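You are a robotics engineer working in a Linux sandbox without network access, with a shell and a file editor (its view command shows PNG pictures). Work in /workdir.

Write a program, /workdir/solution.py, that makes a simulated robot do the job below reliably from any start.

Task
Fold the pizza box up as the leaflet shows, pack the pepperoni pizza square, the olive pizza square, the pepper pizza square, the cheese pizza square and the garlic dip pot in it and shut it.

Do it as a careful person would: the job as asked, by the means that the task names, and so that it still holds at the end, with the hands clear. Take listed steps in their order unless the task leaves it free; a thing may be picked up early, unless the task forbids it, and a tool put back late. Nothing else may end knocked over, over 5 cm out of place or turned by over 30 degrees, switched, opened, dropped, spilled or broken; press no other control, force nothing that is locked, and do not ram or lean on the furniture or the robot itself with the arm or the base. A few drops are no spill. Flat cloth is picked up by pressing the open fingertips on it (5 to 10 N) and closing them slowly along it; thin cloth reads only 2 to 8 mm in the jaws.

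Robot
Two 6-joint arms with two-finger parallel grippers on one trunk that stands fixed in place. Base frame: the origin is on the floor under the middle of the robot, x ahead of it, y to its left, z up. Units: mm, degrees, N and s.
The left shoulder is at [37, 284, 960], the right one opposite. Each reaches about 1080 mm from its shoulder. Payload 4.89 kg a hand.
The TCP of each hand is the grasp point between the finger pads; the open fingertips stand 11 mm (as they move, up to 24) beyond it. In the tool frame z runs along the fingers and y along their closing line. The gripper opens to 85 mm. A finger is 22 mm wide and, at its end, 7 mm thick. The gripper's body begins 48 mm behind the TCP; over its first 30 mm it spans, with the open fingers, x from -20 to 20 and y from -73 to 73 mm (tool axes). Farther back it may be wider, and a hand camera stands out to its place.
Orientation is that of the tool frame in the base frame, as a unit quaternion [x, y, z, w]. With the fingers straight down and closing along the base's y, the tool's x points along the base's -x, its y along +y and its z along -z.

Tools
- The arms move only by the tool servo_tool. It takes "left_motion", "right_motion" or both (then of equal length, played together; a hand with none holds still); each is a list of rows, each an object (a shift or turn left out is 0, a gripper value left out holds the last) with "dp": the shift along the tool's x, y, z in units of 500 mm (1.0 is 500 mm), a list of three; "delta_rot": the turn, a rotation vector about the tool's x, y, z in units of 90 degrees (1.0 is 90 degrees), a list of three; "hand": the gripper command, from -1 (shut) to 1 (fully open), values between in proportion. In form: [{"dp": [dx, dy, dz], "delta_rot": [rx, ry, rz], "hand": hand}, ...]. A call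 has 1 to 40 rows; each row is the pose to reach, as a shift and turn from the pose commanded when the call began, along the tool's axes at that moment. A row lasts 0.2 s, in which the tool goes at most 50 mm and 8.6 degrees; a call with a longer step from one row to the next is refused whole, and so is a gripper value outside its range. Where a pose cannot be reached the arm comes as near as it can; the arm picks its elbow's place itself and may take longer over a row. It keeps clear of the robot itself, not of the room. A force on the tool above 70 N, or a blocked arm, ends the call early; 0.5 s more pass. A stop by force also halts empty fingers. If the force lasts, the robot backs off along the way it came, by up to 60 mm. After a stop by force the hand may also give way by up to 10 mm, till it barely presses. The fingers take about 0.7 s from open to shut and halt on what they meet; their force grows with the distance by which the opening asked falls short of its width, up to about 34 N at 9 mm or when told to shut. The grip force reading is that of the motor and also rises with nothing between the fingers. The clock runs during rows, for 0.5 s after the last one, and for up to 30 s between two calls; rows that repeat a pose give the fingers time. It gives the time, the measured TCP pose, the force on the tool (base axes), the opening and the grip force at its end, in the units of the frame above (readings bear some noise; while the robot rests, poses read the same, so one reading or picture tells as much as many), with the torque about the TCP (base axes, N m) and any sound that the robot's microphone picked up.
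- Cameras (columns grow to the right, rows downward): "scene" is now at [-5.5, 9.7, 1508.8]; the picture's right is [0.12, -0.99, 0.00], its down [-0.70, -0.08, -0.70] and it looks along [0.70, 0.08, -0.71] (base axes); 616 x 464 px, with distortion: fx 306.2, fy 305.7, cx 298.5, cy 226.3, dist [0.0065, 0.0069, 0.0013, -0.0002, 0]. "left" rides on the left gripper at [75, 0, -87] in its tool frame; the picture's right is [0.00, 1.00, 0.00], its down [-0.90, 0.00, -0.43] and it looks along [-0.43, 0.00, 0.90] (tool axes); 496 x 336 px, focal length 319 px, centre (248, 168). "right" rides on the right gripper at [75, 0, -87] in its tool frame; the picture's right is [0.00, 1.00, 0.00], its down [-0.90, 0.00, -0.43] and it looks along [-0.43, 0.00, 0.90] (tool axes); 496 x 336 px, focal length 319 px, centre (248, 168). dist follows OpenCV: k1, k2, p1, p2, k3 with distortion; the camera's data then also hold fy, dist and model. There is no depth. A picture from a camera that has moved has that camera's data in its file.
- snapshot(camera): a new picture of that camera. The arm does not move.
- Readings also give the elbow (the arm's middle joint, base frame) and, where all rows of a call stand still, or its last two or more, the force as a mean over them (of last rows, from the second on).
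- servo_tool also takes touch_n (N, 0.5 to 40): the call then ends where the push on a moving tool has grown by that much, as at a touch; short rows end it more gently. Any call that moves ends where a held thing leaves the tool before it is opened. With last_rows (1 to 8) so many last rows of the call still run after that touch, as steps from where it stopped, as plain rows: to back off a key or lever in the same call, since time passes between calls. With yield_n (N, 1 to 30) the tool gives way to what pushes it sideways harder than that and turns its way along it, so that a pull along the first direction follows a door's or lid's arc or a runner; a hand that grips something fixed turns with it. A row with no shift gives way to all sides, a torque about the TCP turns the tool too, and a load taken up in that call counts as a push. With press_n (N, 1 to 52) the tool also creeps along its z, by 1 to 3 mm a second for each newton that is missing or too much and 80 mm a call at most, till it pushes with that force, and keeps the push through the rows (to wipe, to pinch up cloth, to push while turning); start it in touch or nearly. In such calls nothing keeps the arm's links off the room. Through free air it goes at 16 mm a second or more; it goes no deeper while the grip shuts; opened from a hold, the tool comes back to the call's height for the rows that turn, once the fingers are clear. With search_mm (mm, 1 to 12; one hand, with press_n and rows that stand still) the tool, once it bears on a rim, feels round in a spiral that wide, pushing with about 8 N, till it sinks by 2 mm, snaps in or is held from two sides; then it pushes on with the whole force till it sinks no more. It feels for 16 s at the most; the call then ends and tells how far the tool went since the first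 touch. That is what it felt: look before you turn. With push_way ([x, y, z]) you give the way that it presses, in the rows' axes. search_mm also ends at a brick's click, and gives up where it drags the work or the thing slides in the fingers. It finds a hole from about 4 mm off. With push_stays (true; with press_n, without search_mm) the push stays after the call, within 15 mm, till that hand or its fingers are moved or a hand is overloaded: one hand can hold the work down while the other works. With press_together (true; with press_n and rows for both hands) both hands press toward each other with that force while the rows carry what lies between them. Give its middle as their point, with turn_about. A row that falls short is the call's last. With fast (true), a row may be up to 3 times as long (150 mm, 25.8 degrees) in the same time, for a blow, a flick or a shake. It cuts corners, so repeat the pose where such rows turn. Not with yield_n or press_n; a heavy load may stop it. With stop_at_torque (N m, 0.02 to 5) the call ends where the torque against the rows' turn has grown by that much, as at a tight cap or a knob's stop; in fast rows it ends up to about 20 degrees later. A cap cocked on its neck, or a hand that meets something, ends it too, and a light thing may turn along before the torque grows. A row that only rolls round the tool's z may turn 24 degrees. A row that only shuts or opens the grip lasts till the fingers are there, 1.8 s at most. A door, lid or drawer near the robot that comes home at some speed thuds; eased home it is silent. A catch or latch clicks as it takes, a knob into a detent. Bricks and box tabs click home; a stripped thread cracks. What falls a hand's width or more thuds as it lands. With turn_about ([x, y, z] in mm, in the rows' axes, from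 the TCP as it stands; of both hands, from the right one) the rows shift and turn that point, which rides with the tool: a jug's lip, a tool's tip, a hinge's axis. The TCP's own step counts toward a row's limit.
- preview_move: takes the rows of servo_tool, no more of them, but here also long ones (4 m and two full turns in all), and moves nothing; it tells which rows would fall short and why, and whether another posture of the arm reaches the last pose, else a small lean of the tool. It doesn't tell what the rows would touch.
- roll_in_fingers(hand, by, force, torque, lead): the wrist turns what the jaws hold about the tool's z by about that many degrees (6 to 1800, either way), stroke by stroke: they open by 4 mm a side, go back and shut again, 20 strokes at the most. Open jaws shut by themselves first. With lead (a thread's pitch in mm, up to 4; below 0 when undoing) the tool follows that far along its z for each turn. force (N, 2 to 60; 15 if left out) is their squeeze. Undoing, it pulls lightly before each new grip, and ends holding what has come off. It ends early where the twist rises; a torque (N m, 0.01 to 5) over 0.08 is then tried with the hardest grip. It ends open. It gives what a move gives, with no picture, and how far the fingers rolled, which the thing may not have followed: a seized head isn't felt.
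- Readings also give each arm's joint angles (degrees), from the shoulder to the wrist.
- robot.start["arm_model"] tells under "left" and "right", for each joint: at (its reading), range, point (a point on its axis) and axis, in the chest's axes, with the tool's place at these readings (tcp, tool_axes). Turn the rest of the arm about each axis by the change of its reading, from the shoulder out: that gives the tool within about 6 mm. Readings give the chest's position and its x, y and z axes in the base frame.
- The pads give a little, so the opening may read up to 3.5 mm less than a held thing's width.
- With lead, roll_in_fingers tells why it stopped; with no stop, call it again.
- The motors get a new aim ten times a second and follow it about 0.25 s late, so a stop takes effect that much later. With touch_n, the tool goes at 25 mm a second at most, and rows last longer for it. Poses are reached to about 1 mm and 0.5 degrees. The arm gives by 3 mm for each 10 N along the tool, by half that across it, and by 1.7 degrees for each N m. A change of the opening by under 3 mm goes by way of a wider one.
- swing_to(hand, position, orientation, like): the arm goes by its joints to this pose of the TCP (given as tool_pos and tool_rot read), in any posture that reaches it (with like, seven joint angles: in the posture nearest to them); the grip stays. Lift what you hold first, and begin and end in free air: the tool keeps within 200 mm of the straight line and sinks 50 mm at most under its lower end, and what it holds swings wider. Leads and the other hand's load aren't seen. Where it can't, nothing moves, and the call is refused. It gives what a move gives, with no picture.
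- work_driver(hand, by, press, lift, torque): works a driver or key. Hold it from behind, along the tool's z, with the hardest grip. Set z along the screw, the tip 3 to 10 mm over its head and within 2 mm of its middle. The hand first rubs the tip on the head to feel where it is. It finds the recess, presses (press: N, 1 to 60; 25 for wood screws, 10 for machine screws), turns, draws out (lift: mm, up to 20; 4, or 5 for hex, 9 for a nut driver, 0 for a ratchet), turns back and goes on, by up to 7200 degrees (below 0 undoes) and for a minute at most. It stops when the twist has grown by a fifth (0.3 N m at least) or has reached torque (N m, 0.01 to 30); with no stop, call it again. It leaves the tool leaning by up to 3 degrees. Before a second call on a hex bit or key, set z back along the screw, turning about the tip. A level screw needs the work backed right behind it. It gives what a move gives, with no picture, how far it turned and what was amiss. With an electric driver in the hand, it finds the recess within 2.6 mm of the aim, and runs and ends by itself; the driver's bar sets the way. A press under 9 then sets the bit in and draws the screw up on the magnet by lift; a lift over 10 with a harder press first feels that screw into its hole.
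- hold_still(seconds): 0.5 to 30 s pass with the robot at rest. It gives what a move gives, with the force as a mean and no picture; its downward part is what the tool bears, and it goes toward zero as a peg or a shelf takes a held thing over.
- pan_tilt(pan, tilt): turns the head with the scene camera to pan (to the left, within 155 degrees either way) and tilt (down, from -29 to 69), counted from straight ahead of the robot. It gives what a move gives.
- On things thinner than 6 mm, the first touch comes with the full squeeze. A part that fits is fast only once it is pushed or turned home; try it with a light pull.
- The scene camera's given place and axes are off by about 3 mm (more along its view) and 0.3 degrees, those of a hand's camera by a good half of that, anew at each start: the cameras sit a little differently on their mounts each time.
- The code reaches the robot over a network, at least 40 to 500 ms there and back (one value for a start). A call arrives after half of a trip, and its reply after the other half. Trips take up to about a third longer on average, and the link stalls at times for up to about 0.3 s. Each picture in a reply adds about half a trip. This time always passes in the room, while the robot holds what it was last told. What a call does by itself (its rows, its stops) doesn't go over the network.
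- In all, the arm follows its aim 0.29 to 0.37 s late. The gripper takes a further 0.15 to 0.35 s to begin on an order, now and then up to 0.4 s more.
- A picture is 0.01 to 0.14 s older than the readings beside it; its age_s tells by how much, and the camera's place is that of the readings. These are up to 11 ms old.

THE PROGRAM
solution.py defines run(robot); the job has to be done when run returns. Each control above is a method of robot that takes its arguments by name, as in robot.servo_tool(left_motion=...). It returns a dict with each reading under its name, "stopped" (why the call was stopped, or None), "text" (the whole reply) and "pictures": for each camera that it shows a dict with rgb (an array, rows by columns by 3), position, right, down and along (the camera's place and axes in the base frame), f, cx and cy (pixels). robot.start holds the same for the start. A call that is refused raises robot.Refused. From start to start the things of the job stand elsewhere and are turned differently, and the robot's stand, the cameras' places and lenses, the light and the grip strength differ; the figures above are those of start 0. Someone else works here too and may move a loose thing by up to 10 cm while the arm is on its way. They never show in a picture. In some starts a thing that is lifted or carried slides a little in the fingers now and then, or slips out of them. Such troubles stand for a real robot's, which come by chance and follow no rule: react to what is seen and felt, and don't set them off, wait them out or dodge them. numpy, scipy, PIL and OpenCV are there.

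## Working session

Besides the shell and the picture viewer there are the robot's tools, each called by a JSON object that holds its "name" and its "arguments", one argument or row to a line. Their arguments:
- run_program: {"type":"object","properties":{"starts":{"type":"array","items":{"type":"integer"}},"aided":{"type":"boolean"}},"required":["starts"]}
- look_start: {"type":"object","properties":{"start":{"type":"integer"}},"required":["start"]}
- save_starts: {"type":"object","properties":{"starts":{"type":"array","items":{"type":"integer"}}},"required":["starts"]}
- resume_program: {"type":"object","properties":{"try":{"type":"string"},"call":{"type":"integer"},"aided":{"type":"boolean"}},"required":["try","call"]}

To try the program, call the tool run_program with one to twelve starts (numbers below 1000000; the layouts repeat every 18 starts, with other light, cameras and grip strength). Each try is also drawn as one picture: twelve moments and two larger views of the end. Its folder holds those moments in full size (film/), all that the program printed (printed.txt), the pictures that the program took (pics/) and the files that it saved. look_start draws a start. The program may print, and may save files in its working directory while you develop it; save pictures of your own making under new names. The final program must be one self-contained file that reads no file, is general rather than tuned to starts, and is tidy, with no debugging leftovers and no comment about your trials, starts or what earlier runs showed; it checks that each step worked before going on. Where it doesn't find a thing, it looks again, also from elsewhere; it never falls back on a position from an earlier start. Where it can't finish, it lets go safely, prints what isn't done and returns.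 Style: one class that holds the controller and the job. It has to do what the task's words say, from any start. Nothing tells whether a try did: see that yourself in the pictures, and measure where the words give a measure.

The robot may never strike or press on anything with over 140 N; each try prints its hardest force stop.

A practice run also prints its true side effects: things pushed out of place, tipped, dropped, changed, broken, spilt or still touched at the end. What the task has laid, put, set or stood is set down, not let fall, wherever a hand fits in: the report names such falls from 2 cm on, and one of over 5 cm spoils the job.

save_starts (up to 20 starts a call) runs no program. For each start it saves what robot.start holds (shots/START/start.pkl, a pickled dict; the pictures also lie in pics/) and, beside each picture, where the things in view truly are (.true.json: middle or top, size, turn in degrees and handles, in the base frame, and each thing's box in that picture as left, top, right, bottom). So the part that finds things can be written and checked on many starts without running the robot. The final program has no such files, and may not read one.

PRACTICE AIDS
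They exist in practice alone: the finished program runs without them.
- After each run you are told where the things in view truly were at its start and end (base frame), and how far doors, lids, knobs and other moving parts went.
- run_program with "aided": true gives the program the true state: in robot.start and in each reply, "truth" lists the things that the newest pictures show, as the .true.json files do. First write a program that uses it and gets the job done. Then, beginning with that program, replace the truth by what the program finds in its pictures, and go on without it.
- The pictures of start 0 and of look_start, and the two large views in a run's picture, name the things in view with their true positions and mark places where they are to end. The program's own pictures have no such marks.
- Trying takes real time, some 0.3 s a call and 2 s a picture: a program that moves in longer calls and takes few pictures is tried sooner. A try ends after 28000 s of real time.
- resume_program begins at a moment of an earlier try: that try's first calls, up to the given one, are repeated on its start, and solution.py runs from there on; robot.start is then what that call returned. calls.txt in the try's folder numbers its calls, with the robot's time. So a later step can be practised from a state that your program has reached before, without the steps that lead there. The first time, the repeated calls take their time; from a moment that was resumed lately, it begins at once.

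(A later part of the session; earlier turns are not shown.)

{"name": "run_program", "arguments": {
  "starts": [18,22,23,27,32,33,34,35],
  "aided": true
}}

```text
start 18: the program ran to its end; ended at 694 s after 386 calls; force stops 0; side effects: none; picture: runs/039_start18/film.png
truly, at the start (base frame, mm): pizza box middle [799.0, 186.0, 741.0], turned 12.0 degrees; pepperoni pizza square middle [854.0, -198.0, 754.0], turned 90.0 degrees; pizza box inside top [798.0, 187.0, 743.0], turned 12.0 degrees; olive pizza square middle [859.0, -110.0, 754.0], turned 85.0 degrees; pepper pizza square middle [754.0, -193.0, 754.0], turned 83.0 degrees; cheese pizza square middle [759.0, -105.0, 754.0], turned 89.0 degrees; garlic dip pot middle [660.0, -144.0, 754.0], turned 87.0 degrees; pizza box left back ear middle [656.0, 284.0, 741.0], turned to 0.0 degrees (shut 90.0, open 0.0); pizza box left side middle [680.0, 161.0, 741.0], turned to 0.0 degrees (shut 90.0, open 0.0); pizza box back wall middle [774.0, 309.0, 741.0], turned to -0.0 degrees (shut 90.0, open 0.0); pizza box left lid wing middle [640.0, 408.0, 741.0], turned to 0.0 degrees (shut 90.0, open 0.0); pizza box left front ear middle [706.0, 37.0, 741.0], turned to -0.0 degrees (shut 90.0, open 0.0); pizza box lid middle [749.0, 427.0, 741.0], turned to 0.0 degrees (shut 90.0, open 0.0); pizza box front wall middle [824.0, 62.0, 741.0], turned to -0.0 degrees (shut 90.0, open 0.0); pizza box wall top middle [829.0, 36.0, 741.0], turned to 0.0 degrees (shut 90.0, open 0.0); pizza box right back ear middle [892.0, 332.0, 741.0], turned to 0.0 degrees (shut 90.0, open 0.0)
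truly, at the end (base frame, mm): pizza box middle [707.0, 90.0, 741.0], turned 9.0 degrees; pepperoni pizza square middle [749.0, 151.0, 753.0], turned -172.0 degrees; pizza box inside top [706.0, 92.0, 743.0], turned 9.0 degrees; olive pizza square middle [650.0, 134.0, 753.0], turned -171.0 degrees; pepper pizza square middle [764.0, 55.0, 753.0], turned -172.0 degrees; cheese pizza square middle [663.0, 40.0, 753.0], turned -172.0 degrees; garlic dip pot middle [707.0, 93.0, 753.0], turned 71.0 degrees; pizza box lid flap middle [696.0, 162.0, 978.0], turned to -45.8 degrees (shut 90.0, open 0.0); pizza box left lid wing middle [605.0, 155.0, 866.0], turned to 95.5 degrees (shut 90.0, open 0.0); pizza box lid middle [692.0, 187.0, 869.0], turned to 59.3 degrees (shut 90.0, open 0.0); pizza box left back ear middle [623.0, 177.0, 766.0], turned to 88.2 degrees (shut 90.0, open 0.0); pizza box right lid wing middle [784.0, 182.0, 866.0], turned to 95.1 degrees (shut 90.0, open 0.0); pizza box back wall middle [689.0, 206.0, 760.0], turned to 51.1 degrees (shut 90.0, open 0.0)
truly, parts that move: pizza box left back ear turns from 90 (shut) to 0 (open) degrees: 0 at the start, -25 to 164.1 on the way, 88.2 at the end; pizza box left side turns from 90 (shut) to 0 (open) degrees: 0 at the start, 0 to 145.3 on the way, 89.5 at the end; pizza box back wall turns from 90 (shut) to 0 (open) degrees: -0 at the start, -0 to 89.3 on the way, 51.1 at the end; pizza box left lid wing turns from 90 (shut) to 0 (open) degrees: 0 at the start, -0.1 to 172 on the way, 95.5 at the end; pizza box left front ear turns from 90 (shut) to 0 (open) degrees: -0 at the start, -25.1 to 162.7 on the way, 89.6 at the end; pizza box lid turns from 90 (shut) to 0 (open) degrees: 0 at the start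, -0.3 to 94.2 on the way, 59.3 at the end; pizza box front wall turns from 90 (shut) to 0 (open) degrees: -0 at the start, -0.2 to 90.7 on the way, 89.4 at the end; pizza box wall top turns from 90 (shut) to 0 (open) degrees: 0 at the start, 0 to 90.3 on the way, 89.6 at the end

start 22: the program ran to its end; ended at 460 s after 219 calls; force stops 1, the hardest at 83 N; side effects: none; picture: runs/039_start22/film.png
truly, at the start (base frame, mm): pizza box middle [733.0, 188.0, 741.0], turned -7.0 degrees; pepperoni pizza square middle [505.0, -167.0, 754.0], turned 40.0 degrees; pizza box inside top [733.0, 190.0, 743.0], turned -7.0 degrees; olive pizza square middle [576.0, -115.0, 754.0], turned 35.0 degrees; pepper pizza square middle [446.0, -87.0, 754.0], turned 33.0 degrees; cheese pizza square middle [517.0, -34.0, 754.0], turned 39.0 degrees; garlic dip pot middle [423.0, 17.0, 754.0], turned 37.0 degrees; pizza box left back ear middle [629.0, 328.0, 741.0], turned to 0.0 degrees (shut 90.0, open 0.0); pizza box left side middle [613.0, 204.0, 741.0], turned to 0.0 degrees (shut 90.0, open 0.0); baking tray middle [483.0, -63.0, 744.0], turned 37.0 degrees; pizza box inner wall middle [710.0, 10.0, 741.0], turned to 0.0 degrees (shut 90.0, open 0.0); pizza box back wall middle [748.0, 313.0, 741.0], turned to -0.0 degrees (shut 90.0, open 0.0); pizza box wall top middle [713.0, 36.0, 741.0], turned to -0.0 degrees (shut 90.0, open 0.0); pizza box left lid wing middle [654.0, 450.0, 741.0], turned to 0.0 degrees (shut 90.0, open 0.0); pizza box front wall middle [717.0, 64.0, 741.0], turned to -0.0 degrees (shut 90.0, open 0.0); pizza box left front ear middle [597.0, 77.0, 741.0], turned to 0.0 degrees (shut 90.0, open 0.0)
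truly, at the end (base frame, mm): pizza box middle [672.0, 222.0, 741.0], turned 31.0 degrees; pepperoni pizza square middle [505.0, -167.0, 754.0], turned 40.0 degrees; pizza box inside top [671.0, 224.0, 743.0], turned 31.0 degrees; olive pizza square middle [576.0, -115.0, 754.0], turned 35.0 degrees; pepper pizza square middle [446.0, -87.0, 754.0], turned 33.0 degrees; cheese pizza square middle [517.0, -34.0, 754.0], turned 39.0 degrees; garlic dip pot middle [423.0, 17.0, 754.0], turned 37.0 degrees; pizza box lid flap middle [535.0, 454.0, 937.0], turned to -20.2 degrees (shut 90.0, open 0.0); pizza box left lid wing middle [475.0, 338.0, 849.0], turned to 0.0 degrees (shut 90.0, open 0.0); pizza box lid middle [571.0, 392.0, 846.0], turned to 22.7 degrees (shut 90.0, open 0.0); pizza box right lid wing middle [656.0, 427.0, 860.0], turned to 95.5 degrees (shut 90.0, open 0.0); pizza box left back ear middle [561.0, 271.0, 766.0], turned to 89.4 degrees (shut 90.0, open 0.0); pizza box back wall middle [610.0, 327.0, 754.0], turned to 32.3 degrees (shut 90.0, open 0.0); pizza box right back ear middle [682.0, 343.0, 766.0], turned to 89.0 degrees (shut 90.0, open 0.0); pizza box left side middle [588.0, 173.0, 766.0], turned to 88.7 degrees (shut 90.0, open 0.0); pizza box right side middle [755.0, 272.0, 766.0], turned to 88.9 degrees (shut 90.0, open 0.0)
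truly, parts that move: pizza box left back ear turns from 90 (shut) to 0 (open) degrees: 0 at the start, -21.4 to 165.9 on the way, 89.4 at the end; pizza box left side turns from 90 (shut) to 0 (open) degrees: 0 at the start, 0 to 143.9 on the way, 88.7 at the end; pizza box inner wall turns from 90 (shut) to 0 (open) degrees: 0 at the start, 0 to 121.6 on the way, 99.8 at the end; pizza box back wall turns from 90 (shut) to 0 (open) degrees: -0 at the start, -0.1 to 88.7 on the way, 32.3 at the end; pizza box wall top turns from 90 (shut) to 0 (open) degrees: -0 at the start, -0 to 85 on the way, 79.2 at the end; pizza box left lid wing turns from 90 (shut) to 0 (open) degrees: 0 at the start, 0 to 0 on the way, 0 at the end; pizza box front wall turns from 90 (shut) to 0 (open) degrees: -0 at the start, -0.2 to 91.4 on the way, 89.5 at the end; pizza box left front ear turns from 90 (shut) to 0 (open) degrees: 0 at the start, -21.4 to 166.6 on the way, 89.6 at the end
379s #180 stopped in row 6 (right hand): the force on the tool passed its limit at 83 N (the readings are from after the
427s #200 the side is not in the fingers
452s #214 the side is not in the fingers

start 23: the program ran to its end; ended at 458 s after 219 calls; force stops 1, the hardest at 87 N; side effects: none; picture: runs/039_start23/film.png
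truly, at the start (base frame, mm): pizza box middle [746.0, 267.0, 741.0], turned -51.0 degrees; pepperoni pizza square middle [476.0, 10.0, 754.0], turned -129.0 degrees; pizza box inside top [747.0, 268.0, 743.0], turned -51.0 degrees; olive pizza square middle [417.0, -55.0, 754.0], turned -134.0 degrees; pepper pizza square middle [550.0, -56.0, 754.0], turned -136.0 degrees; cheese pizza square middle [491.0, -122.0, 754.0], turned -130.0 degrees; garlic dip pot middle [593.0, -154.0, 754.0], turned -132.0 degrees; baking tray middle [519.0, -87.0, 744.0], turned -132.0 degrees; pizza box left front ear middle [571.0, 280.0, 741.0], turned to -0.0 degrees (shut 90.0, open 0.0); pizza box left side middle [669.0, 361.0, 741.0], turned to 0.0 degrees (shut 90.0, open 0.0); pizza box wall top middle [627.0, 170.0, 741.0], turned to 0.0 degrees (shut 90.0, open 0.0); pizza box front wall middle [648.0, 188.0, 741.0], turned to -0.0 degrees (shut 90.0, open 0.0); pizza box inner wall middle [606.0, 153.0, 741.0], turned to 0.0 degrees (shut 90.0, open 0.0); pizza box right front ear middle [723.0, 93.0, 741.0], turned to -0.0 degrees (shut 90.0, open 0.0); pizza box left back ear middle [767.0, 440.0, 741.0], turned to 0.0 degrees (shut 90.0, open 0.0)
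truly, at the end (base frame, mm): pizza box middle [667.0, 214.0, 741.0], turned 30.0 degrees; pepperoni pizza square middle [476.0, 10.0, 754.0], turned -129.0 degrees; pizza box inside top [666.0, 215.0, 743.0], turned 30.0 degrees; olive pizza square middle [417.0, -55.0, 754.0], turned -134.0 degrees; pepper pizza square middle [550.0, -56.0, 754.0], turned -136.0 degrees; cheese pizza square middle [491.0, -122.0, 754.0], turned -130.0 degrees; garlic dip pot middle [593.0, -154.0, 754.0], turned -132.0 degrees; pizza box lid flap middle [535.0, 443.0, 939.0], turned to -22.1 degrees (shut 90.0, open 0.0); pizza box left lid wing middle [473.0, 329.0, 850.0], turned to 0.0 degrees (shut 90.0, open 0.0); pizza box lid middle [570.0, 383.0, 848.0], turned to 25.5 degrees (shut 90.0, open 0.0); pizza box right lid wing middle [654.0, 416.0, 861.0], turned to 96.3 degrees (shut 90.0, open 0.0); pizza box left back ear middle [557.0, 264.0, 766.0], turned to 89.0 degrees (shut 90.0, open 0.0); pizza box back wall middle [606.0, 320.0, 754.0], turned to 31.4 degrees (shut 90.0, open 0.0); pizza box right back ear middle [679.0, 334.0, 766.0], turned to 89.2 degrees (shut 90.0, open 0.0); pizza box left side middle [583.0, 165.0, 766.0], turned to 88.7 degrees (shut 90.0, open 0.0); pizza box right side middle [751.0, 262.0, 766.0], turned to 88.9 degrees (shut 90.0, open 0.0)
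truly, parts that move: pizza box left front ear turns from 90 (shut) to 0 (open) degrees: -0 at the start, -24.7 to 163.1 on the way, 89.6 at the end; pizza box left side turns from 90 (shut) to 0 (open) degrees: 0 at the start, 0 to 145.2 on the way, 88.7 at the end; pizza box wall top turns from 90 (shut) to 0 (open) degrees: 0 at the start, 0 to 85.1 on the way, 79.6 at the end; pizza box front wall turns from 90 (shut) to 0 (open) degrees: -0 at the start, -0.2 to 91.2 on the way, 89.5 at the end; pizza box inner wall turns from 90 (shut) to 0 (open) degrees: 0 at the start, 0 to 121.9 on the way, 99.4 at the end; pizza box right front ear turns from 90 (shut) to 0 (open) degrees: -0 at the start, -25.4 to 163.9 on the way, 89.6 at the end; pizza box left back ear turns from 90 (shut) to 0 (open) degrees: 0 at the start, -24.7 to 163.3 on the way, 89 at the end; pizza box back wall turns from 90 (shut) to 0 (open) degrees: -0 at the start, -0 to 87.5 on the way, 31.4 at the end
378s #180 stopped in row 5 (right hand): the force on the tool passed its limit at 87 N (the readings are from after the
424s #200 the side is not in the fingers
450s #214 the side is not in the fingers

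start 27: the program ran to its end; ended at 775 s after 411 calls; force stops 1, the hardest at 94 N; side effects: none; picture: runs/039_start27/film.png
truly, at the start (base frame, mm): pizza box middle [787.0, 197.0, 741.0], turned 32.0 degrees; pepperoni pizza square middle [883.0, -181.0, 754.0], turned 87.0 degrees; pizza box inside top [786.0, 198.0, 743.0], turned 32.0 degrees; olive pizza square middle [892.0, -93.0, 754.0], turned 82.0 degrees; pepper pizza square middle [783.0, -170.0, 754.0], turned 80.0 degrees; cheese pizza square middle [793.0, -83.0, 754.0], turned 86.0 degrees; garlic dip pot middle [692.0, -116.0, 754.0], turned 84.0 degrees; pizza box left back ear middle [619.0, 240.0, 741.0], turned to 0.0 degrees (shut 90.0, open 0.0); pizza box left lid wing middle [562.0, 350.0, 741.0], turned to 0.0 degrees (shut 90.0, open 0.0); pizza box back wall middle [721.0, 304.0, 741.0], turned to 0.0 degrees (shut 90.0, open 0.0); pizza box lid middle [658.0, 406.0, 741.0], turned to 0.0 degrees (shut 90.0, open 0.0); baking tray middle [791.0, -127.0, 744.0], turned 84.0 degrees; pizza box left side middle [684.0, 133.0, 741.0], turned to 0.0 degrees (shut 90.0, open 0.0); pizza box lid flap middle [597.0, 505.0, 741.0], turned to -0.0 degrees (shut 90.0, open 0.0); pizza box right lid wing middle [750.0, 467.0, 741.0], turned to 0.0 degrees (shut 90.0, open 0.0); pizza box right back ear middle [824.0, 366.0, 741.0], turned to 0.0 degrees (shut 90.0, open 0.0)
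truly, at the end (base frame, mm): pizza box middle [703.0, 153.0, 741.0], turned 7.0 degrees; pepperoni pizza square middle [749.0, 209.0, 753.0], turned -174.0 degrees; pizza box inside top [702.0, 154.0, 743.0], turned 7.0 degrees; olive pizza square middle [648.0, 197.0, 753.0], turned -174.0 degrees; pepper pizza square middle [760.0, 110.0, 753.0], turned -174.0 degrees; cheese pizza square middle [658.0, 99.0, 753.0], turned -174.0 degrees; garlic dip pot middle [703.0, 152.0, 753.0], turned 66.0 degrees; pizza box left back ear middle [622.0, 243.0, 766.0], turned to 89.4 degrees (shut 90.0, open 0.0); pizza box back wall middle [691.0, 255.0, 766.0], turned to 87.5 degrees (shut 90.0, open 0.0); pizza box left lid wing middle [613.0, 147.0, 767.0], turned to 95.9 degrees (shut 90.0, open 0.0); pizza box left side middle [606.0, 142.0, 766.0], turned to 89.6 degrees (shut 90.0, open 0.0)
truly, parts that move: pizza box left back ear turns from 90 (shut) to 0 (open) degrees: 0 at the start, -26 to 162 on the way, 89.4 at the end; pizza box left lid wing turns from 90 (shut) to 0 (open) degrees: 0 at the start, -0.5 to 172 on the way, 95.9 at the end; pizza box back wall turns from 90 (shut) to 0 (open) degrees: 0 at the start, 0 to 90.6 on the way, 87.5 at the end; pizza box lid turns from 90 (shut) to 0 (open) degrees: 0 at the start, -0.2 to 94.4 on the way, 94.4 at the end; pizza box left side turns from 90 (shut) to 0 (open) degrees: 0 at the start, 0 to 145.7 on the way, 89.6 at the end; pizza box lid flap turns from 90 (shut) to 0 (open) degrees: -0 at the start, -51.2 to 114.5 on the way, 85.9 at the end; pizza box right lid wing turns from 90 (shut) to 0 (open) degrees: 0 at the start, 0 to 170.9 on the way, 95.3 at the end; pizza box right back ear turns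 from 90 (shut) to 0 (open) degrees: 0 at the start, -24.4 to 162.4 on the way, 89.4 at the end
405s #195 stopped in row 2 (right hand): the force on the tool passed its limit at 94 N (the readings are from after the

start 32: the program ran to its end; ended at 551 s after 282 calls; force stops 1, the hardest at 91 N; side effects: none; picture: runs/039_start32/film.png
truly, at the start (base frame, mm): pizza box middle [816.0, 113.0, 741.0], turned 37.0 degrees; pepperoni pizza square middle [722.0, -186.0, 754.0], turned -91.0 degrees; pizza box inside top [815.0, 114.0, 743.0], turned 37.0 degrees; olive pizza square middle [716.0, -273.0, 754.0], turned -96.0 degrees; pepper pizza square middle [822.0, -192.0, 754.0], turned -98.0 degrees; cheese pizza square middle [816.0, -280.0, 754.0], turned -92.0 degrees; garlic dip pot middle [916.0, -243.0, 754.0], turned -94.0 degrees; pizza box left back ear middle [645.0, 141.0, 741.0], turned to 0.0 degrees (shut 90.0, open 0.0); pizza box left lid wing middle [578.0, 246.0, 741.0], turned to 0.0 degrees (shut 90.0, open 0.0); pizza box left side middle [720.0, 40.0, 741.0], turned to 0.0 degrees (shut 90.0, open 0.0); pizza box back wall middle [741.0, 213.0, 741.0], turned to -0.0 degrees (shut 90.0, open 0.0); pizza box lid middle [669.0, 310.0, 741.0], turned to -0.0 degrees (shut 90.0, open 0.0); pizza box lid flap middle [599.0, 403.0, 741.0], turned to 0.0 degrees (shut 90.0, open 0.0); baking tray middle [816.0, -236.0, 744.0], turned -94.0 degrees; pizza box left front ear middle [796.0, -62.0, 741.0], turned to -0.0 degrees (shut 90.0, open 0.0); pizza box right lid wing middle [755.0, 379.0, 741.0], turned to 0.0 degrees (shut 90.0, open 0.0)
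truly, at the end (base frame, mm): pizza box middle [750.0, 34.0, 741.0], turned 7.0 degrees; pepperoni pizza square middle [794.0, 92.0, 753.0], turned 7.0 degrees; pizza box inside top [750.0, 36.0, 743.0], turned 7.0 degrees; pepper pizza square middle [822.0, -192.0, 754.0], turned -98.0 degrees; cheese pizza square middle [795.0, 92.0, 772.0], turned 8.0 degrees; garlic dip pot middle [916.0, -243.0, 754.0], turned -94.0 degrees; pizza box right side middle [846.0, 46.0, 766.0], turned to 88.9 degrees (shut 90.0, open 0.0); pizza box right back ear middle [807.0, 141.0, 766.0], turned to 89.4 degrees (shut 90.0, open 0.0); pizza box right lid wing middle [813.0, 240.0, 853.0], turned to 97.1 degrees (shut 90.0, open 0.0); pizza box wall top middle [763.0, -64.0, 790.0], turned to 85.2 degrees (shut 90.0, open 0.0); pizza box inner wall middle [762.0, -60.0, 766.0], turned to 94.0 degrees (shut 90.0, open 0.0); pizza box back wall middle [734.0, 155.0, 754.0], turned to 31.6 degrees (shut 90.0, open 0.0); pizza box lid middle [723.0, 240.0, 838.0], turned to 15.9 degrees (shut 90.0, open 0.0); pizza box front wall middle [763.0, -67.0, 766.0], turned to 89.4 degrees (shut 90.0, open 0.0); pizza box lid flap middle [715.0, 298.0, 928.0], turned to 60.5 degrees (shut 90.0, open 0.0); pizza box left lid wing middle [636.0, 217.0, 853.0], turned to 97.1 degrees (shut 90.0, open 0.0)
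truly, parts that move: pizza box left back ear turns from 90 (shut) to 0 (open) degrees: 0 at the start, -26.2 to 162.4 on the way, 88.7 at the end; pizza box left lid wing turns from 90 (shut) to 0 (open) degrees: 0 at the start, -0.1 to 172 on the way, 97.1 at the end; pizza box left side turns from 90 (shut) to 0 (open) degrees: 0 at the start, 0 to 145.7 on the way, 88.9 at the end; pizza box back wall turns from 90 (shut) to 0 (open) degrees: -0 at the start, -0.1 to 87.1 on the way, 31.6 at the end; pizza box lid turns from 90 (shut) to 0 (open) degrees: -0 at the start, -0.3 to 43.3 on the way, 15.9 at the end; pizza box lid flap turns from 90 (shut) to 0 (open) degrees: 0 at the start, -13.9 to 114.8 on the way, 60.5 at the end; pizza box left front ear turns from 90 (shut) to 0 (open) degrees: -0 at the start, -26.3 to 163.9 on the way, 89.6 at the end; pizza box right lid wing turns from 90 (shut) to 0 (open) degrees: 0 at the start, -0.5 to 172 on the way, 97.1 at the end
512s #259 the food does not go down into its place
539s #275 the fingers met something beside the food
543s #277 a pose is out of reach
547s #279 stopped in row 13 (right hand): the force on the tool passed its limit at 91 N (the readings are from after th
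549s #280 a pose is out of reach
550s #281 a pose is out of reach

start 33: the program ran to its end; ended at 757 s after 374 calls; force stops 0; side effects: none; picture: runs/039_start33/film.png
truly, at the start (base frame, mm): pizza box middle [799.0, 319.0, 741.0], turned 21.0 degrees; pepperoni pizza square middle [716.0, -19.0, 754.0], turned -89.0 degrees; pizza box inside top [799.0, 320.0, 743.0], turned 21.0 degrees; olive pizza square middle [713.0, -107.0, 754.0], turned -94.0 degrees; pepper pizza square middle [816.0, -23.0, 754.0], turned -96.0 degrees; cheese pizza square middle [813.0, -111.0, 754.0], turned -90.0 degrees; garlic dip pot middle [911.0, -70.0, 754.0], turned -92.0 degrees; pizza box left side middle [687.0, 276.0, 741.0], turned to 0.0 degrees (shut 90.0, open 0.0); pizza box left back ear middle [642.0, 393.0, 741.0], turned to 0.0 degrees (shut 90.0, open 0.0); pizza box left front ear middle [733.0, 157.0, 741.0], turned to -0.0 degrees (shut 90.0, open 0.0); pizza box left lid wing middle [606.0, 512.0, 741.0], turned to 0.0 degrees (shut 90.0, open 0.0); pizza box back wall middle [754.0, 436.0, 741.0], turned to -0.0 degrees (shut 90.0, open 0.0); baking tray middle [811.0, -67.0, 744.0], turned -92.0 degrees; pizza box lid middle [711.0, 549.0, 741.0], turned to 0.0 degrees (shut 90.0, open 0.0); pizza box front wall middle [844.0, 201.0, 741.0], turned to -0.0 degrees (shut 90.0, open 0.0); pizza box wall top middle [854.0, 176.0, 741.0], turned to 0.0 degrees (shut 90.0, open 0.0)
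truly, at the end (base frame, mm): pizza box middle [698.0, 207.0, 741.0], turned 8.0 degrees; pepperoni pizza square middle [742.0, 264.0, 753.0], turned 6.0 degrees; pizza box inside top [698.0, 209.0, 743.0], turned 8.0 degrees; olive pizza square middle [642.0, 250.0, 753.0], turned 7.0 degrees; pepper pizza square middle [756.0, 165.0, 753.0], turned 8.0 degrees; cheese pizza square middle [656.0, 152.0, 753.0], turned 8.0 degrees; garlic dip pot middle [700.0, 207.0, 753.0], turned -107.0 degrees; pizza box left back ear middle [616.0, 296.0, 766.0], turned to 89.4 degrees (shut 90.0, open 0.0); pizza box back wall middle [685.0, 309.0, 766.0], turned to 87.5 degrees (shut 90.0, open 0.0); pizza box left lid wing middle [609.0, 200.0, 767.0], turned to 96.2 degrees (shut 90.0, open 0.0); pizza box left side middle [603.0, 194.0, 766.0], turned to 89.6 degrees (shut 90.0, open 0.0); pizza box lid middle [697.0, 214.0, 786.0], turned to 94.4 degrees (shut 90.0, open 0.0); pizza box right back ear middle [755.0, 314.0, 766.0], turned to 89.4 degrees (shut 90.0, open 0.0)
truly, parts that move: pizza box left side turns from 90 (shut) to 0 (open) degrees: 0 at the start, 0 to 143.8 on the way, 89.6 at the end; pizza box left back ear turns from 90 (shut) to 0 (open) degrees: 0 at the start, -20.8 to 166 on the way, 89.4 at the end; pizza box left front ear turns from 90 (shut) to 0 (open) degrees: -0 at the start, -20.8 to 164.5 on the way, 89.6 at the end; pizza box left lid wing turns from 90 (shut) to 0 (open) degrees: 0 at the start, -0.2 to 172 on the way, 96.2 at the end; pizza box back wall turns from 90 (shut) to 0 (open) degrees: -0 at the start, -0.1 to 90.5 on the way, 87.5 at the end; pizza box lid turns from 90 (shut) to 0 (open) degrees: 0 at the start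, -0.1 to 94.5 on the way, 94.4 at the end; pizza box front wall turns from 90 (shut) to 0 (open) degrees: -0 at the start, -0.1 to 91.2 on the way, 89.4 at the end; pizza box wall top turns from 90 (shut) to 0 (open) degrees: 0 at the start, 0 to 85.4 on the way, 84.6 at the end

start 34: the program ran to its end; ended at 923 s after 408 calls; force stops 1, the hardest at 87 N; side effects: none; picture: runs/039_start34/film.png
truly, at the start (base frame, mm): pizza box middle [824.0, 221.0, 741.0], turned 23.0 degrees; pepperoni pizza square middle [748.0, -84.0, 754.0], turned -80.0 degrees; pizza box inside top [823.0, 223.0, 743.0], turned 23.0 degrees; olive pizza square middle [758.0, -171.0, 754.0], turned -85.0 degrees; pepper pizza square middle [847.0, -72.0, 754.0], turned -87.0 degrees; cheese pizza square middle [857.0, -159.0, 754.0], turned -81.0 degrees; garlic dip pot middle [949.0, -104.0, 754.0], turned -83.0 degrees; pizza box left back ear middle [664.0, 289.0, 741.0], turned to 0.0 degrees (shut 90.0, open 0.0); pizza box left side middle [713.0, 174.0, 741.0], turned to 0.0 degrees (shut 90.0, open 0.0); pizza box left lid wing middle [623.0, 407.0, 741.0], turned to 0.0 degrees (shut 90.0, open 0.0); pizza box back wall middle [774.0, 337.0, 741.0], turned to -0.0 degrees (shut 90.0, open 0.0); pizza box left front ear middle [763.0, 56.0, 741.0], turned to -0.0 degrees (shut 90.0, open 0.0); baking tray middle [849.0, -116.0, 744.0], turned -83.0 degrees; pizza box lid middle [727.0, 447.0, 741.0], turned to -0.0 degrees (shut 90.0, open 0.0)
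truly, at the end (base frame, mm): pizza box middle [751.0, 154.0, 741.0], turned 6.0 degrees; pepperoni pizza square middle [806.0, 116.0, 772.0], turned 4.0 degrees; pizza box inside top [751.0, 155.0, 743.0], turned 6.0 degrees; olive pizza square middle [695.0, 200.0, 753.0], turned 7.0 degrees; pepper pizza square middle [807.0, 100.0, 753.0], turned 6.0 degrees; cheese pizza square middle [858.0, -159.0, 754.0], turned -81.0 degrees; garlic dip pot middle [949.0, -104.0, 754.0], turned -83.0 degrees; pizza box lid flap middle [723.0, 408.0, 936.0], turned to 61.4 degrees (shut 90.0, open 0.0); pizza box left lid wing middle [642.0, 333.0, 858.0], turned to 97.8 degrees (shut 90.0, open 0.0); pizza box lid middle [729.0, 355.0, 843.0], turned to 16.0 degrees (shut 90.0, open 0.0); pizza box right lid wing middle [820.0, 352.0, 858.0], turned to 96.5 degrees (shut 90.0, open 0.0); pizza box left back ear middle [671.0, 244.0, 766.0], turned to 89.6 degrees (shut 90.0, open 0.0); pizza box back wall middle [738.0, 274.0, 755.0], turned to 34.6 degrees (shut 90.0, open 0.0)
truly, parts that move: pizza box left back ear turns from 90 (shut) to 0 (open) degrees: 0 at the start, -27.9 to 162.8 on the way, 89.6 at the end; pizza box left side turns from 90 (shut) to 0 (open) degrees: 0 at the start, 0 to 146.4 on the way, 89.2 at the end; pizza box left lid wing turns from 90 (shut) to 0 (open) degrees: 0 at the start, -0.9 to 172 on the way, 97.8 at the end; pizza box back wall turns from 90 (shut) to 0 (open) degrees: -0 at the start, -0 to 90.6 on the way, 34.6 at the end; pizza box left front ear turns from 90 (shut) to 0 (open) degrees: -0 at the start, -27.9 to 163 on the way, 89.6 at the end; pizza box lid turns from 90 (shut) to 0 (open) degrees: -0 at the start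, -0.2 to 30.8 on the way, 16 at the end; pizza box right side turns from 90 (shut) to 0 (open) degrees: 0 at the start, 0 to 144.6 on the way, 89.2 at the end; pizza box right back ear turns from 90 (shut) to 0 (open) degrees: 0 at the start, -23.1 to 164.7 on the way, 90.6 at the end
160s #71 the side slipped off the finger
548s #231 stopped in row 2 (right hand): the force on the tool passed its limit at 87 N (the readings are from after the
842s #372 the food does not go down into its place
878s #388 the fingers met something beside the food
912s #403 the fingers met something beside the food

start 35: the program ran to its end; ended at 940 s after 430 calls; force stops 0; side effects: none; picture: runs/039_start35/film.png
truly, at the start (base frame, mm): pizza box middle [779.0, 205.0, 741.0], turned -13.0 degrees; pepperoni pizza square middle [741.0, -66.0, 754.0], turned -85.0 degrees; pizza box inside top [779.0, 207.0, 743.0], turned -13.0 degrees; olive pizza square middle [745.0, -154.0, 754.0], turned -90.0 degrees; pepper pizza square middle [841.0, -62.0, 754.0], turned -92.0 degrees; cheese pizza square middle [845.0, -150.0, 754.0], turned -86.0 degrees; garlic dip pot middle [940.0, -103.0, 754.0], turned -88.0 degrees; pizza box left side middle [661.0, 232.0, 741.0], turned to -0.0 degrees (shut 90.0, open 0.0); pizza box left back ear middle [689.0, 354.0, 742.0], turned to 0.0 degrees (shut 90.0, open 0.0); pizza box back wall middle [806.0, 328.0, 741.0], turned to -0.0 degrees (shut 90.0, open 0.0); pizza box left front ear middle [634.0, 107.0, 741.0], turned to -0.0 degrees (shut 90.0, open 0.0); pizza box left lid wing middle [725.0, 473.0, 741.0], turned to 0.0 degrees (shut 90.0, open 0.0); pizza box front wall middle [752.0, 82.0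, 741.0], turned to -0.0 degrees (shut 90.0, open 0.0); pizza box wall top middle [746.0, 56.0, 741.0], turned to -0.0 degrees (shut 90.0, open 0.0); pizza box lid middle [833.0, 446.0, 741.0], turned to 0.0 degrees (shut 90.0, open 0.0); pizza box right side middle [897.0, 179.0, 741.0], turned to 0.0 degrees (shut 90.0, open 0.0)
truly, at the end (base frame, mm): pizza box middle [745.0, 162.0, 741.0], turned 8.0 degrees; pepperoni pizza square middle [789.0, 220.0, 753.0], turned 5.0 degrees; pizza box inside top [745.0, 164.0, 743.0], turned 8.0 degrees; olive pizza square middle [688.0, 207.0, 753.0], turned 8.0 degrees; pepper pizza square middle [803.0, 121.0, 753.0], turned 6.0 degrees; cheese pizza square middle [700.0, 112.0, 753.0], turned 9.0 degrees; garlic dip pot middle [742.0, 164.0, 753.0], turned -100.0 degrees; pizza box left back ear middle [662.0, 250.0, 766.0], turned to 89.6 degrees (shut 90.0, open 0.0); pizza box back wall middle [731.0, 264.0, 766.0], turned to 87.5 degrees (shut 90.0, open 0.0); pizza box left lid wing middle [655.0, 154.0, 767.0], turned to 95.2 degrees (shut 90.0, open 0.0)
truly, parts that move: pizza box left side turns from 90 (shut) to 0 (open) degrees: -0 at the start, -0 to 145.6 on the way, 89.6 at the end; pizza box left back ear turns from 90 (shut) to 0 (open) degrees: 0 at the start, -26 to 162.9 on the way, 89.6 at the end; pizza box back wall turns from 90 (shut) to 0 (open) degrees: -0 at the start, -0 to 90.7 on the way, 87.5 at the end; pizza box left front ear turns from 90 (shut) to 0 (open) degrees: -0 at the start, -26 to 163.6 on the way, 89.6 at the end; pizza box left lid wing turns from 90 (shut) to 0 (open) degrees: 0 at the start, -0.5 to 170.7 on the way, 95.2 at the end; pizza box front wall turns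 from 90 (shut) to 0 (open) degrees: -0 at the start, -0.1 to 90.6 on the way, 89.4 at the end; pizza box wall top turns from 90 (shut) to 0 (open) degrees: -0 at the start, -0 to 86 on the way, 85.2 at the end; pizza box lid turns from 90 (shut) to 0 (open) degrees: 0 at the start, -0.2 to 94.4 on the way, 94.4 at the end
452s #190 the box is not seen well enough
484s #206 the box is not seen well enough
```

```bash
cd /workdir; for s in 22; do awk '/^STEP 8/,0' runs/039_start$s/log.txt | cut -c1-230; done
```

```text
STEP 8 fold the back wall up call 123
#124 245s rise:286 l tip[ -4.4  44.2 106.7] e[-1.1  0.5 -4.3] F[-0.1  0.5  0.3] w0 g19 j-142 oF[ 0.3 -0.8  0.1] 
#125 248s hold:707 l tip[-66.4 250.  200.5] e[0.5 0.  0.1] F[-0.2  0.5  0.3] w85 g0 j-60 
#126 251s hold:708 r tip[-14.5  19.1  58.3] e[ 0.4 -0.9 -1.7] F[ 0.1 -0.7  0.8] w0 g20 j-89 
#127 254s hold:710 r tip[-14.8  19.5   7.8] e[ 0.2 -0.5 15.7] F[-0.1  0.   3.2] w0 g20 j-89 oF[ 0.   0.6 -0.3] TOUCH
#128 257s press:281 r tip[-15.1  19.5   6.3] e[-0.7  0.9 -1. ] F[ 2.6 -3.2 31.3] w0 g20 j-89 oF[0.1 0.3 0.5] 
#129 258s locate:513 l tip[-66.9 249.3 199.8] e[ 0.  -0.7 -0.6] F[0.1 0.5 1.3] w85 g0 j-60 oF[ 3.5 -3.2 30.1] 
   FIT sl  q=16.4 [673.  262.3 740.4] -44.0 err[-0.9 -0.5  0.4 -0. ] FW=89 IW=94 LBE=89 LFE=90 LS=89 RBE=89 RFE=90 RS=89 WT=85
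#132 261s engage:736 l tip[  1.2 361.4  33.2] e[ 1.3 -3.2  3. ] F[-0.6 -0.4 -0.1] w50 g0 j-60 oF[ 3.  -3.7 32.3] 
#133 264s engage:739 l tip[  0.1 364.3   2.4] e[ 0.2 -0.3  8.2] F[0.4 1.  0.7] w50 g0 j-61 oF[ 2.8 -3.8 31.9] TOUCH
#134 266s press:281 l tip[ -0.6 355.4   4.1] e[-0.8 -4.   2.1] F[ 1.1 14.4  0.1] w53 g8 j-60 oF[ 2.2 -5.8 32.2] 
#135 270s scoop:758 l tip[ -1.3 338.3  34.2] e[-0.5  0.4  3.3] F[-3.6  9.8  7.6] w52 g7 j-60 oF[ 2.1 -6.3 32.8] 
#136 271s scoop:761 l tip[  0.8 367.1  26.4] e[ 1.6 -4.9 -0.1] F[-0.2  0.5 -0.5] w50 g0 j-61 oF[ 2.1 -7.3 32.7] 
#137 276s raise_back:901 l tip[ -0.1 230.4 203. ] e[-0.2 -0.3 -0.9] F[-0.1  1.6  0.7] w50 g0 j-56 oF[ 1.8 -3.1 31.1] 
#138 278s raise_back:902 l tip[ -0.8 253.4 200.5] e[-0.8 -0.4 -2. ] F[ 1.8 -0.8 -0.1] w3 g20 j-56 oF[ 0.8 -5.2 32.7] 
#139 281s raise_back:904 l tip[ -0.5  47.  254.8] e[-0.6  0.8  0.6] F[ 2.5  0.7 -2.9] w3 g20 j-41 oF[ 0.2 -3.3 31.5] 
#140 284s raise_back:905 l tip[ -0.9  45.2 259. ] e[-0.8 -1.   4.8] F[ 2.2  2.2 -7.8] w3 g20 j-41 oF[-0.4 -4.3 31.9] 
#141 288s raise_back:906 l tip[  0.3 208.5 238.3] e[0.3 2.2 1.7] F[-0.1 -0.1  0.1] w80 g0 j-54 oF[ 0.1 -3.3 31.9] 
#142 289s raise_back:908 l tip[ -1.6 225.5 297.6] e[-1.7 -1.9  0.1] F[-0.1 -0.4 -0.3] w80 g0 j-55 oF[ 0.2 -2.8 31.2] 
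#143 291s rise:286 r tip[-12.6  15.9 101.5] e[  1.   -3.7 -10.6] F[-0.4  1.  -0.8] w0 g20 j-90 oF[-0.4  0.7  0.5] 
#144 295s arrange:687 r tip[ 340.7 -616.2  342.1] e[-1.7  1.7  3.1] F[ 0.3 -0.6  0.9] w85 g0 j-18 
#145 298s locate:513 l tip[ -1.2  25.3 219.4] e[-1.1  1.4 -0.4] F[-0.1 -0.1  0. ] w85 g0 j38 
   FIT sl  q=22.4 [673.3 264.5 740.4] -43.7 err[-0.8  1.3  0.4  0.3] BW=32 FW=89 IW=94 LBE=89 LS=89 L=16 RBE=89 RS=89 WT=85
#148 306s carry:675 l tip[-102.9    0.7   64.1] e[0.3 0.6 0.1] F[0.4 0.8 0.1] w44 g0 j-141 
#149 308s carry:676 l tip[-98.6   0.5  27.3] e[0.8 0.4 0.3] F[-0.1 -0.3  0.1] w44 g0 j-141 
#150 311s carry:677 l tip[-98.3   0.5  27.7] e[1.1 0.4 0.8] F[-0.1  0.3  0.4] w3 g20 j-141 
#151 315s carry:680 l tip[-100.1    0.1   27.5] e[-0.8  0.  -0.4] F[ 0.5  0.1 -0.2] w3 g20 j-70 
#152 317s carry:681 l tip[-98.5  -0.5  27.8] e[ 1.  -0.5 -0.3] F[-1.   0.2 -0.2] w40 g0 j-70 
#153 319s rise:286 l tip[-97.6   0.3 112. ] e[1.3 0.5 1.8] F[ 0.4  0.6 -0.9] w40 g0 j-70 
#154 324s locate:513 l tip[ -0.7  22.8 218. ] e[-0.7 -1.1 -1.7] F[-0.5  1.2 -0.6] w85 g0 j94 
   FIT sl  q=37.3 [661.3 202.7 740.4] 8.8 err[ 0.5  1.6  0.4 -0.2] BW=30 FW=89 IW=94 LBE=89 LS=89 L=15 RBE=89 RS=89 WT=85
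   AFTER 8 err[ 0.5  1.6  0.4 -0.2] BW=30 FW=89 IW=94 LBE=89 LS=89 L=15 RBE=89 RS=89 WT=85
STEP 9 fold the lid's far wing in call 157
#158 326s hold:707 l tip[ -0.1  23.  219.1] e[-0.1 -1.  -0.6] F[-0.8 -0.2  0.4] w85 g0 j95 
#159 332s hold:708 r tip[-17.2  19.9  58.5] e[-2.2 -0.1 -1.5] F[0.4 1.1 0.2] w0 g15 j-144 
#160 336s hold:710 r tip[-14.6  19.3   7.7] e[ 0.5 -0.7 15.7] F[ 0.3 -0.6  2.2] w0 g15 j-144 oF[-0.5  0.1 -1. ] TOUCH
#161 338s press:281 r tip[-15.4  18.9   6.1] e[ 0.1 -0.2 -1.4] F[-2.  -0.5 31.1] w0 g15 j-144 oF[-0.1 -0.4  0.2] 
#162 340s locate:513 l tip[  0.2  23.2 219.5] e[ 0.2 -0.7 -0.2] F[ 0.3 -0.9  0.2] w85 g0 j95 oF[-1.6 -0.1 30.9] 
   FIT sl  q=15.4 [660.7 203.4 740.4] 8.3 err[ 0.1  2.4  0.4 -0.7] BW=30 FW=89 IW=94 LBE=89 LFE=90 LS=89 L=15 RBE=89 RFE=90 RS=89 WT=85
#165 344s bend_by_grip:919 l tip[136.6 297.4 187.7] e[ 0.4  0.4 -1.2] F[-0.3 -0.3  0.3] w80 g0 j-39 oF[-1.8 -2.1 32. ] 
#166 344s bend_by_grip:920 l tip[126.  276.2 167.7] e[-0.8 -1.2 -0.5] F[ 0.2 -0.1  0.2] w80 g0 j-38 oF[-1.7  1.7 30.9] 
#167 348s bend_by_grip:921 l tip[113.2 248.3 138.9] e[0.2 0.4 1.9] F[-0.9 -0.6 -1.6] w80 g0 j-36 oF[-2.4 -0.  31. ] 
#168 350s bend_by_grip:922 l tip[114.  228.6 155.4] e[1.  0.1 1.1] F[-3.3 -1.2  0.2] w3 g20 j-28 oF[ 1.   1.  30.8] 
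#169 355s bend_by_grip:924 l tip[ 77.6 215.6 164.1] e[-0.9  0.2  0.7] F[-2.4 -1.1 -2.4] w3 g20 j-139 oF[ 1.6  0.8 31.2] 
#170 359s bend_by_grip:925 l tip[106.3 237.5 246.2] e[-1.9 -1.2  0.2] F[-0.8  1.7 -0.6] w30 g0 j-86 oF[ 0.4  0.  30.5] 
#171 362s fold_wing:945 l tip[ 96.7 299.2 199.3] e[ 2.3 -0.6  1. ] F[0.2 0.3 0.2] w80 g0 j-40 oF[-0.4 -0.6 31. ] 
#172 363s fold_wing:946 l tip[ 70.8 246.4 141.7] e[2.7 2.3 2. ] F[2.7 2.2 3.2] w80 g0 j-37 oF[ 0.5  1.4 30.6] 
#173 369s fold_wing:949 l tip[ 68.7 227.4 154.9] e[0.6 0.6 0.5] F[1.2 0.7 1.5] w8 g4 j-29 oF[-1.5  1.2 30.8] 
#174 371s fold_wing:951 l tip[ 67.7 198.7 176. ] e[-0.3  2.2  0.4] F[0.4 0.  0.2] w80 g0 j-27 oF[-2.   1.7 31.4] 
#175 373s fold_wing:954 l tip[ 95.8 283.  211.6] e[ 1.5 -0.7 -0.9] F[-0.1  0.3 -0.4] w80 g0 j-37 oF[-1.5  1.3 32.1] 
   AFTER 9 err[-0.   1.4  0.4 -0.7] BW=32 FW=89 IW=94 LBE=89 LFE=90 LS=89 LF=7 RBE=89 RFE=90 RS=89 WT=85
STEP 10 fold the lid's near wing in call 176
#177 377s locate:513 l tip[  3.   26.2 224. ] e[2.9 1.8 3.7] F[16.5  5.2  1.7] w86 g2 j90 oF[-18.2   7.4  34.7] 
   FIT sl  q=-0.0 [784.5 727.1 740.4] 78.9 err[529.9 -31.2   0.4  55.9] BW=89 FW=89 IW=94 LBE=90 LFE=90 LS=89 L=28 LF=-51 RFE=90 RLW=96 RS=89 WT=85
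#180 379s locate:513 l tip[-385.1   35.6  223. ] e[-380.6    8.9    2.9] F[ 0.3 -0.   0.1] w85 g0 j91 oF[-0.3 -1.2  4.6] stopped in row 6 (right hand): the force on the tool passed its limit at 83 N (the readings are from after th
   FAILED stopped in row 6 (right hand): the force on the tool passed its limit at 83 N (the readings are from after the stop); the commanded pose is now the measured one call 180
Could not fold the lid's near wing in: stopped in row 6 (right hand): the force on the tool passed its limit at 83 N (the readings are from after the stop); the commanded pose is now the measured one.
#181 381s let_go:1168 l tip[-356.3   50.1  283.9] e[-1.   3.3 -1.2] F[ 0.   0.  -0.7] w85 g0 j90 oF[ 0.  -0.1 -0.2] 
#182 382s rise:286 l tip[-355.3   49.1  304.4] e[ 1.  -1.   0.5] F[-0.1  0.5 -0.5] w85 g0 j90 oF[ 0.2  0.5 -0.4] 
#183 386s let_go:1170 l tip[-356.   228.5  340.8] e[ 1.9 -1.6  2. ] F[ 0.5 -0.7 -0.5] w85 g0 j-18 oF[ 0.4 -1.2  0.4] 
#184 388s let_go:1168 r tip[-561.3   40.9   85. ] e[-2.1  0.6  1.4] F[ 0.6 -0.2  0.9] w10 g0 j-151 oF[ 0.2  0.5 -0.5] 
#185 390s rise:286 r tip[-560.5   40.2  197.6] e[-0.2 -0.4 -1.7] F[ 0.   0.3 -0.4] w10 g0 j-151 oF[-0.3  0.4 -0.4] 
#186 395s let_go:1170 r tip[-1183.1    68.3   339.5] e[-0.9 -0.3  0.8] F[0.2 0.  0.2] w84 g0 j-18 oF[0.1 0.4 0. ] 
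#187 401s locate:513 l tip[ -2.8  22.9 217. ] e[-2.8 -1.  -2.7] F[ 0.8  0.3 -0.1] w85 g0 j132 
   FIT sl  q=2.8 [677.3 218.5 740.4] 121.5 err[ 2.3 -2.9  0.4 90.5] L=26 LF=-20 RBE=89 RLW=96
#190 411s locate:513 l tip[ 10.9  15.7 222.4] e[1.3 0.6 2.8] F[ 0.6 -0.  -0.5] w85 g0 j-131 
#191 412s locate:513 l tip[ -0.3  24.1 219.2] e[-0.2  0.2 -0.5] F[ 0.4  0.3 -0.7] w85 g0 j-137 
   FIT sl  q=30.1 [676.1 219.1 740.4] 121.1 err[ 3.4 -2.1  0.4 90.1] FW=90 IW=98 LBE=89 LFE=90 LS=89 L=26 RLW=96 WT=81
#194 414s arrange:687 r tip[-451.5  490.3  338.1] e[-0.2  1.  -0.6] F[-0.1  0.9  0.5] w84 g0 j-18 
#195 415s locate:513 l tip[  0.1  24.4 219.4] e[ 0.1  0.5 -0.3] F[ 0.4 -0.   0. ] w85 g0 j-138 
   FIT sl  q=29.6 [676.  219.3 740.4] 121.2 err[ 3.7 -2.3  0.4 90.2] FW=90 IW=98 LBE=89 LFE=90 LS=89 L=26 RLW=96 WT=81
#198 422s carry:675 l tip[-103.6   -1.7   65.9] e[-0.4 -1.7  1.8] F[0.  0.  0.3] w45 g0 j46 
#199 424s carry:676 l tip[-99.9   0.9  26.6] e[-0.6  0.9 -0.4] F[0.3 0.4 1. ] w44 g0 j46 
#200 427s carry:677 l tip[-99.3   1.8  26.7] e[ 0.   1.7 -0.1] F[-0.4 -0.2  1.1] w9 g25 j46 
   FAILED the side is not in the fingers call 200
Could not fold the lid's near wing in: the side is not in the fingers.
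#201 428s let_go:1170 r tip[-450.9  489.5  338. ] e[-0.  -0.4 -0.7] F[-0.3 -0.5 -0.4] w84 g0 j-18 
#202 430s let_go:1168 l tip[-106.7   -0.3   98.4] e[-0.1 -2.1  1.9] F[ 0.8 -0.2  0.6] w19 g0 j46 
#203 431s rise:286 l tip[-106.8    1.4  199.6] e[-0.3  0.6  0.5] F[-0.2  0.4  0. ] w19 g0 j46 
#204 434s let_go:1170 l tip[266.   54.  340.6] e[-1.9 -1.4  1.7] F[-0.5 -1.4 -0.2] w85 g0 j-18 
#205 438s locate:513 l tip[  1.3  25.2 217.3] e[ 1.3  1.2 -2.5] F[ 0.1  0.5 -0.5] w85 g0 j-137 
   FIT sl  q=28.9 [674.5 220.7 740.4] 121.1 err[ 3.4 -1.4  0.4 90.1] FW=90 IW=99 LBE=89 LFE=90 LS=89 L=23 RLW=96 RS=89 WT=80
#208 440s arrange:687 r tip[-452.5  488.3  339.1] e[ 0.8 -0.6  0.4] F[-0.2  0.   0.6] w84 g0 j-18 
#209 441s locate:513 l tip[  0.6  23.7 220.4] e[ 0.5 -0.3  0.6] F[ 0.3 -0.2  0.1] w85 g0 j-138 
   FIT sl  q=28.8 [674.3 220.9 740.4] 121.2 err[ 3.7 -1.4  0.4 90.2] FW=90 IW=99 LBE=89 LFE=90 LS=89 L=23 RLW=96 RS=89 WT=80
#212 447s carry:675 l tip[-107.2   -0.6   64.2] e[-4.1 -0.6  0.2] F[-0.2 -1.1  0.1] w44 g0 j46 
#213 450s carry:676 l tip[-95.6  -0.1  26.5] e[ 3.6 -0.2 -0.5] F[ 0.4  0.7 -0.3] w44 g0 j45 
#214 452s carry:677 l tip[-95.6   0.1  26.1] e[ 3.8  0.  -0.7] F[-0.9  0.8  0.5] w9 g24 j45 
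   FAILED the side is not in the fingers call 214
Could not fold the lid's near wing in: the side is not in the fingers.
#215 453s let_go:1170 r tip[-453.3  488.8  337.9] e[-0.3 -0.4 -0.8] F[-0.5 -0.5  0.5] w84 g0 j-18 
#216 455s let_go:1168 l tip[-103.    -0.5   95.9] e[-0.2 -0.4 -0. ] F[ 0.   1.  -0.4] w20 g0 j45 
#217 457s rise:286 l tip[-106.6   -0.4  201. ] e[-3.7 -0.1  1. ] F[0.1 0.  0.6] w20 g0 j45 
#218 459s let_go:1170 l tip[267.4  55.8 337.9] e[ 1.6  1.1 -0.9] F[ 0.1 -0.4  1. ] w85 g0 j-18 
   AFTER 10 err[-2.2 -1.4  0.4 90.2] BW=32 LBE=89 LS=89 L=23 LF=-20 RBE=89 RLW=96 RS=89
Not done: fold the lid's near wing in; fold the lid's flap in; pack the pepperoni pizza square; pack the olive pizza square; pack the pepper pizza square; pack the cheese pizza square; pack the garlic dip pot; shut the box
```

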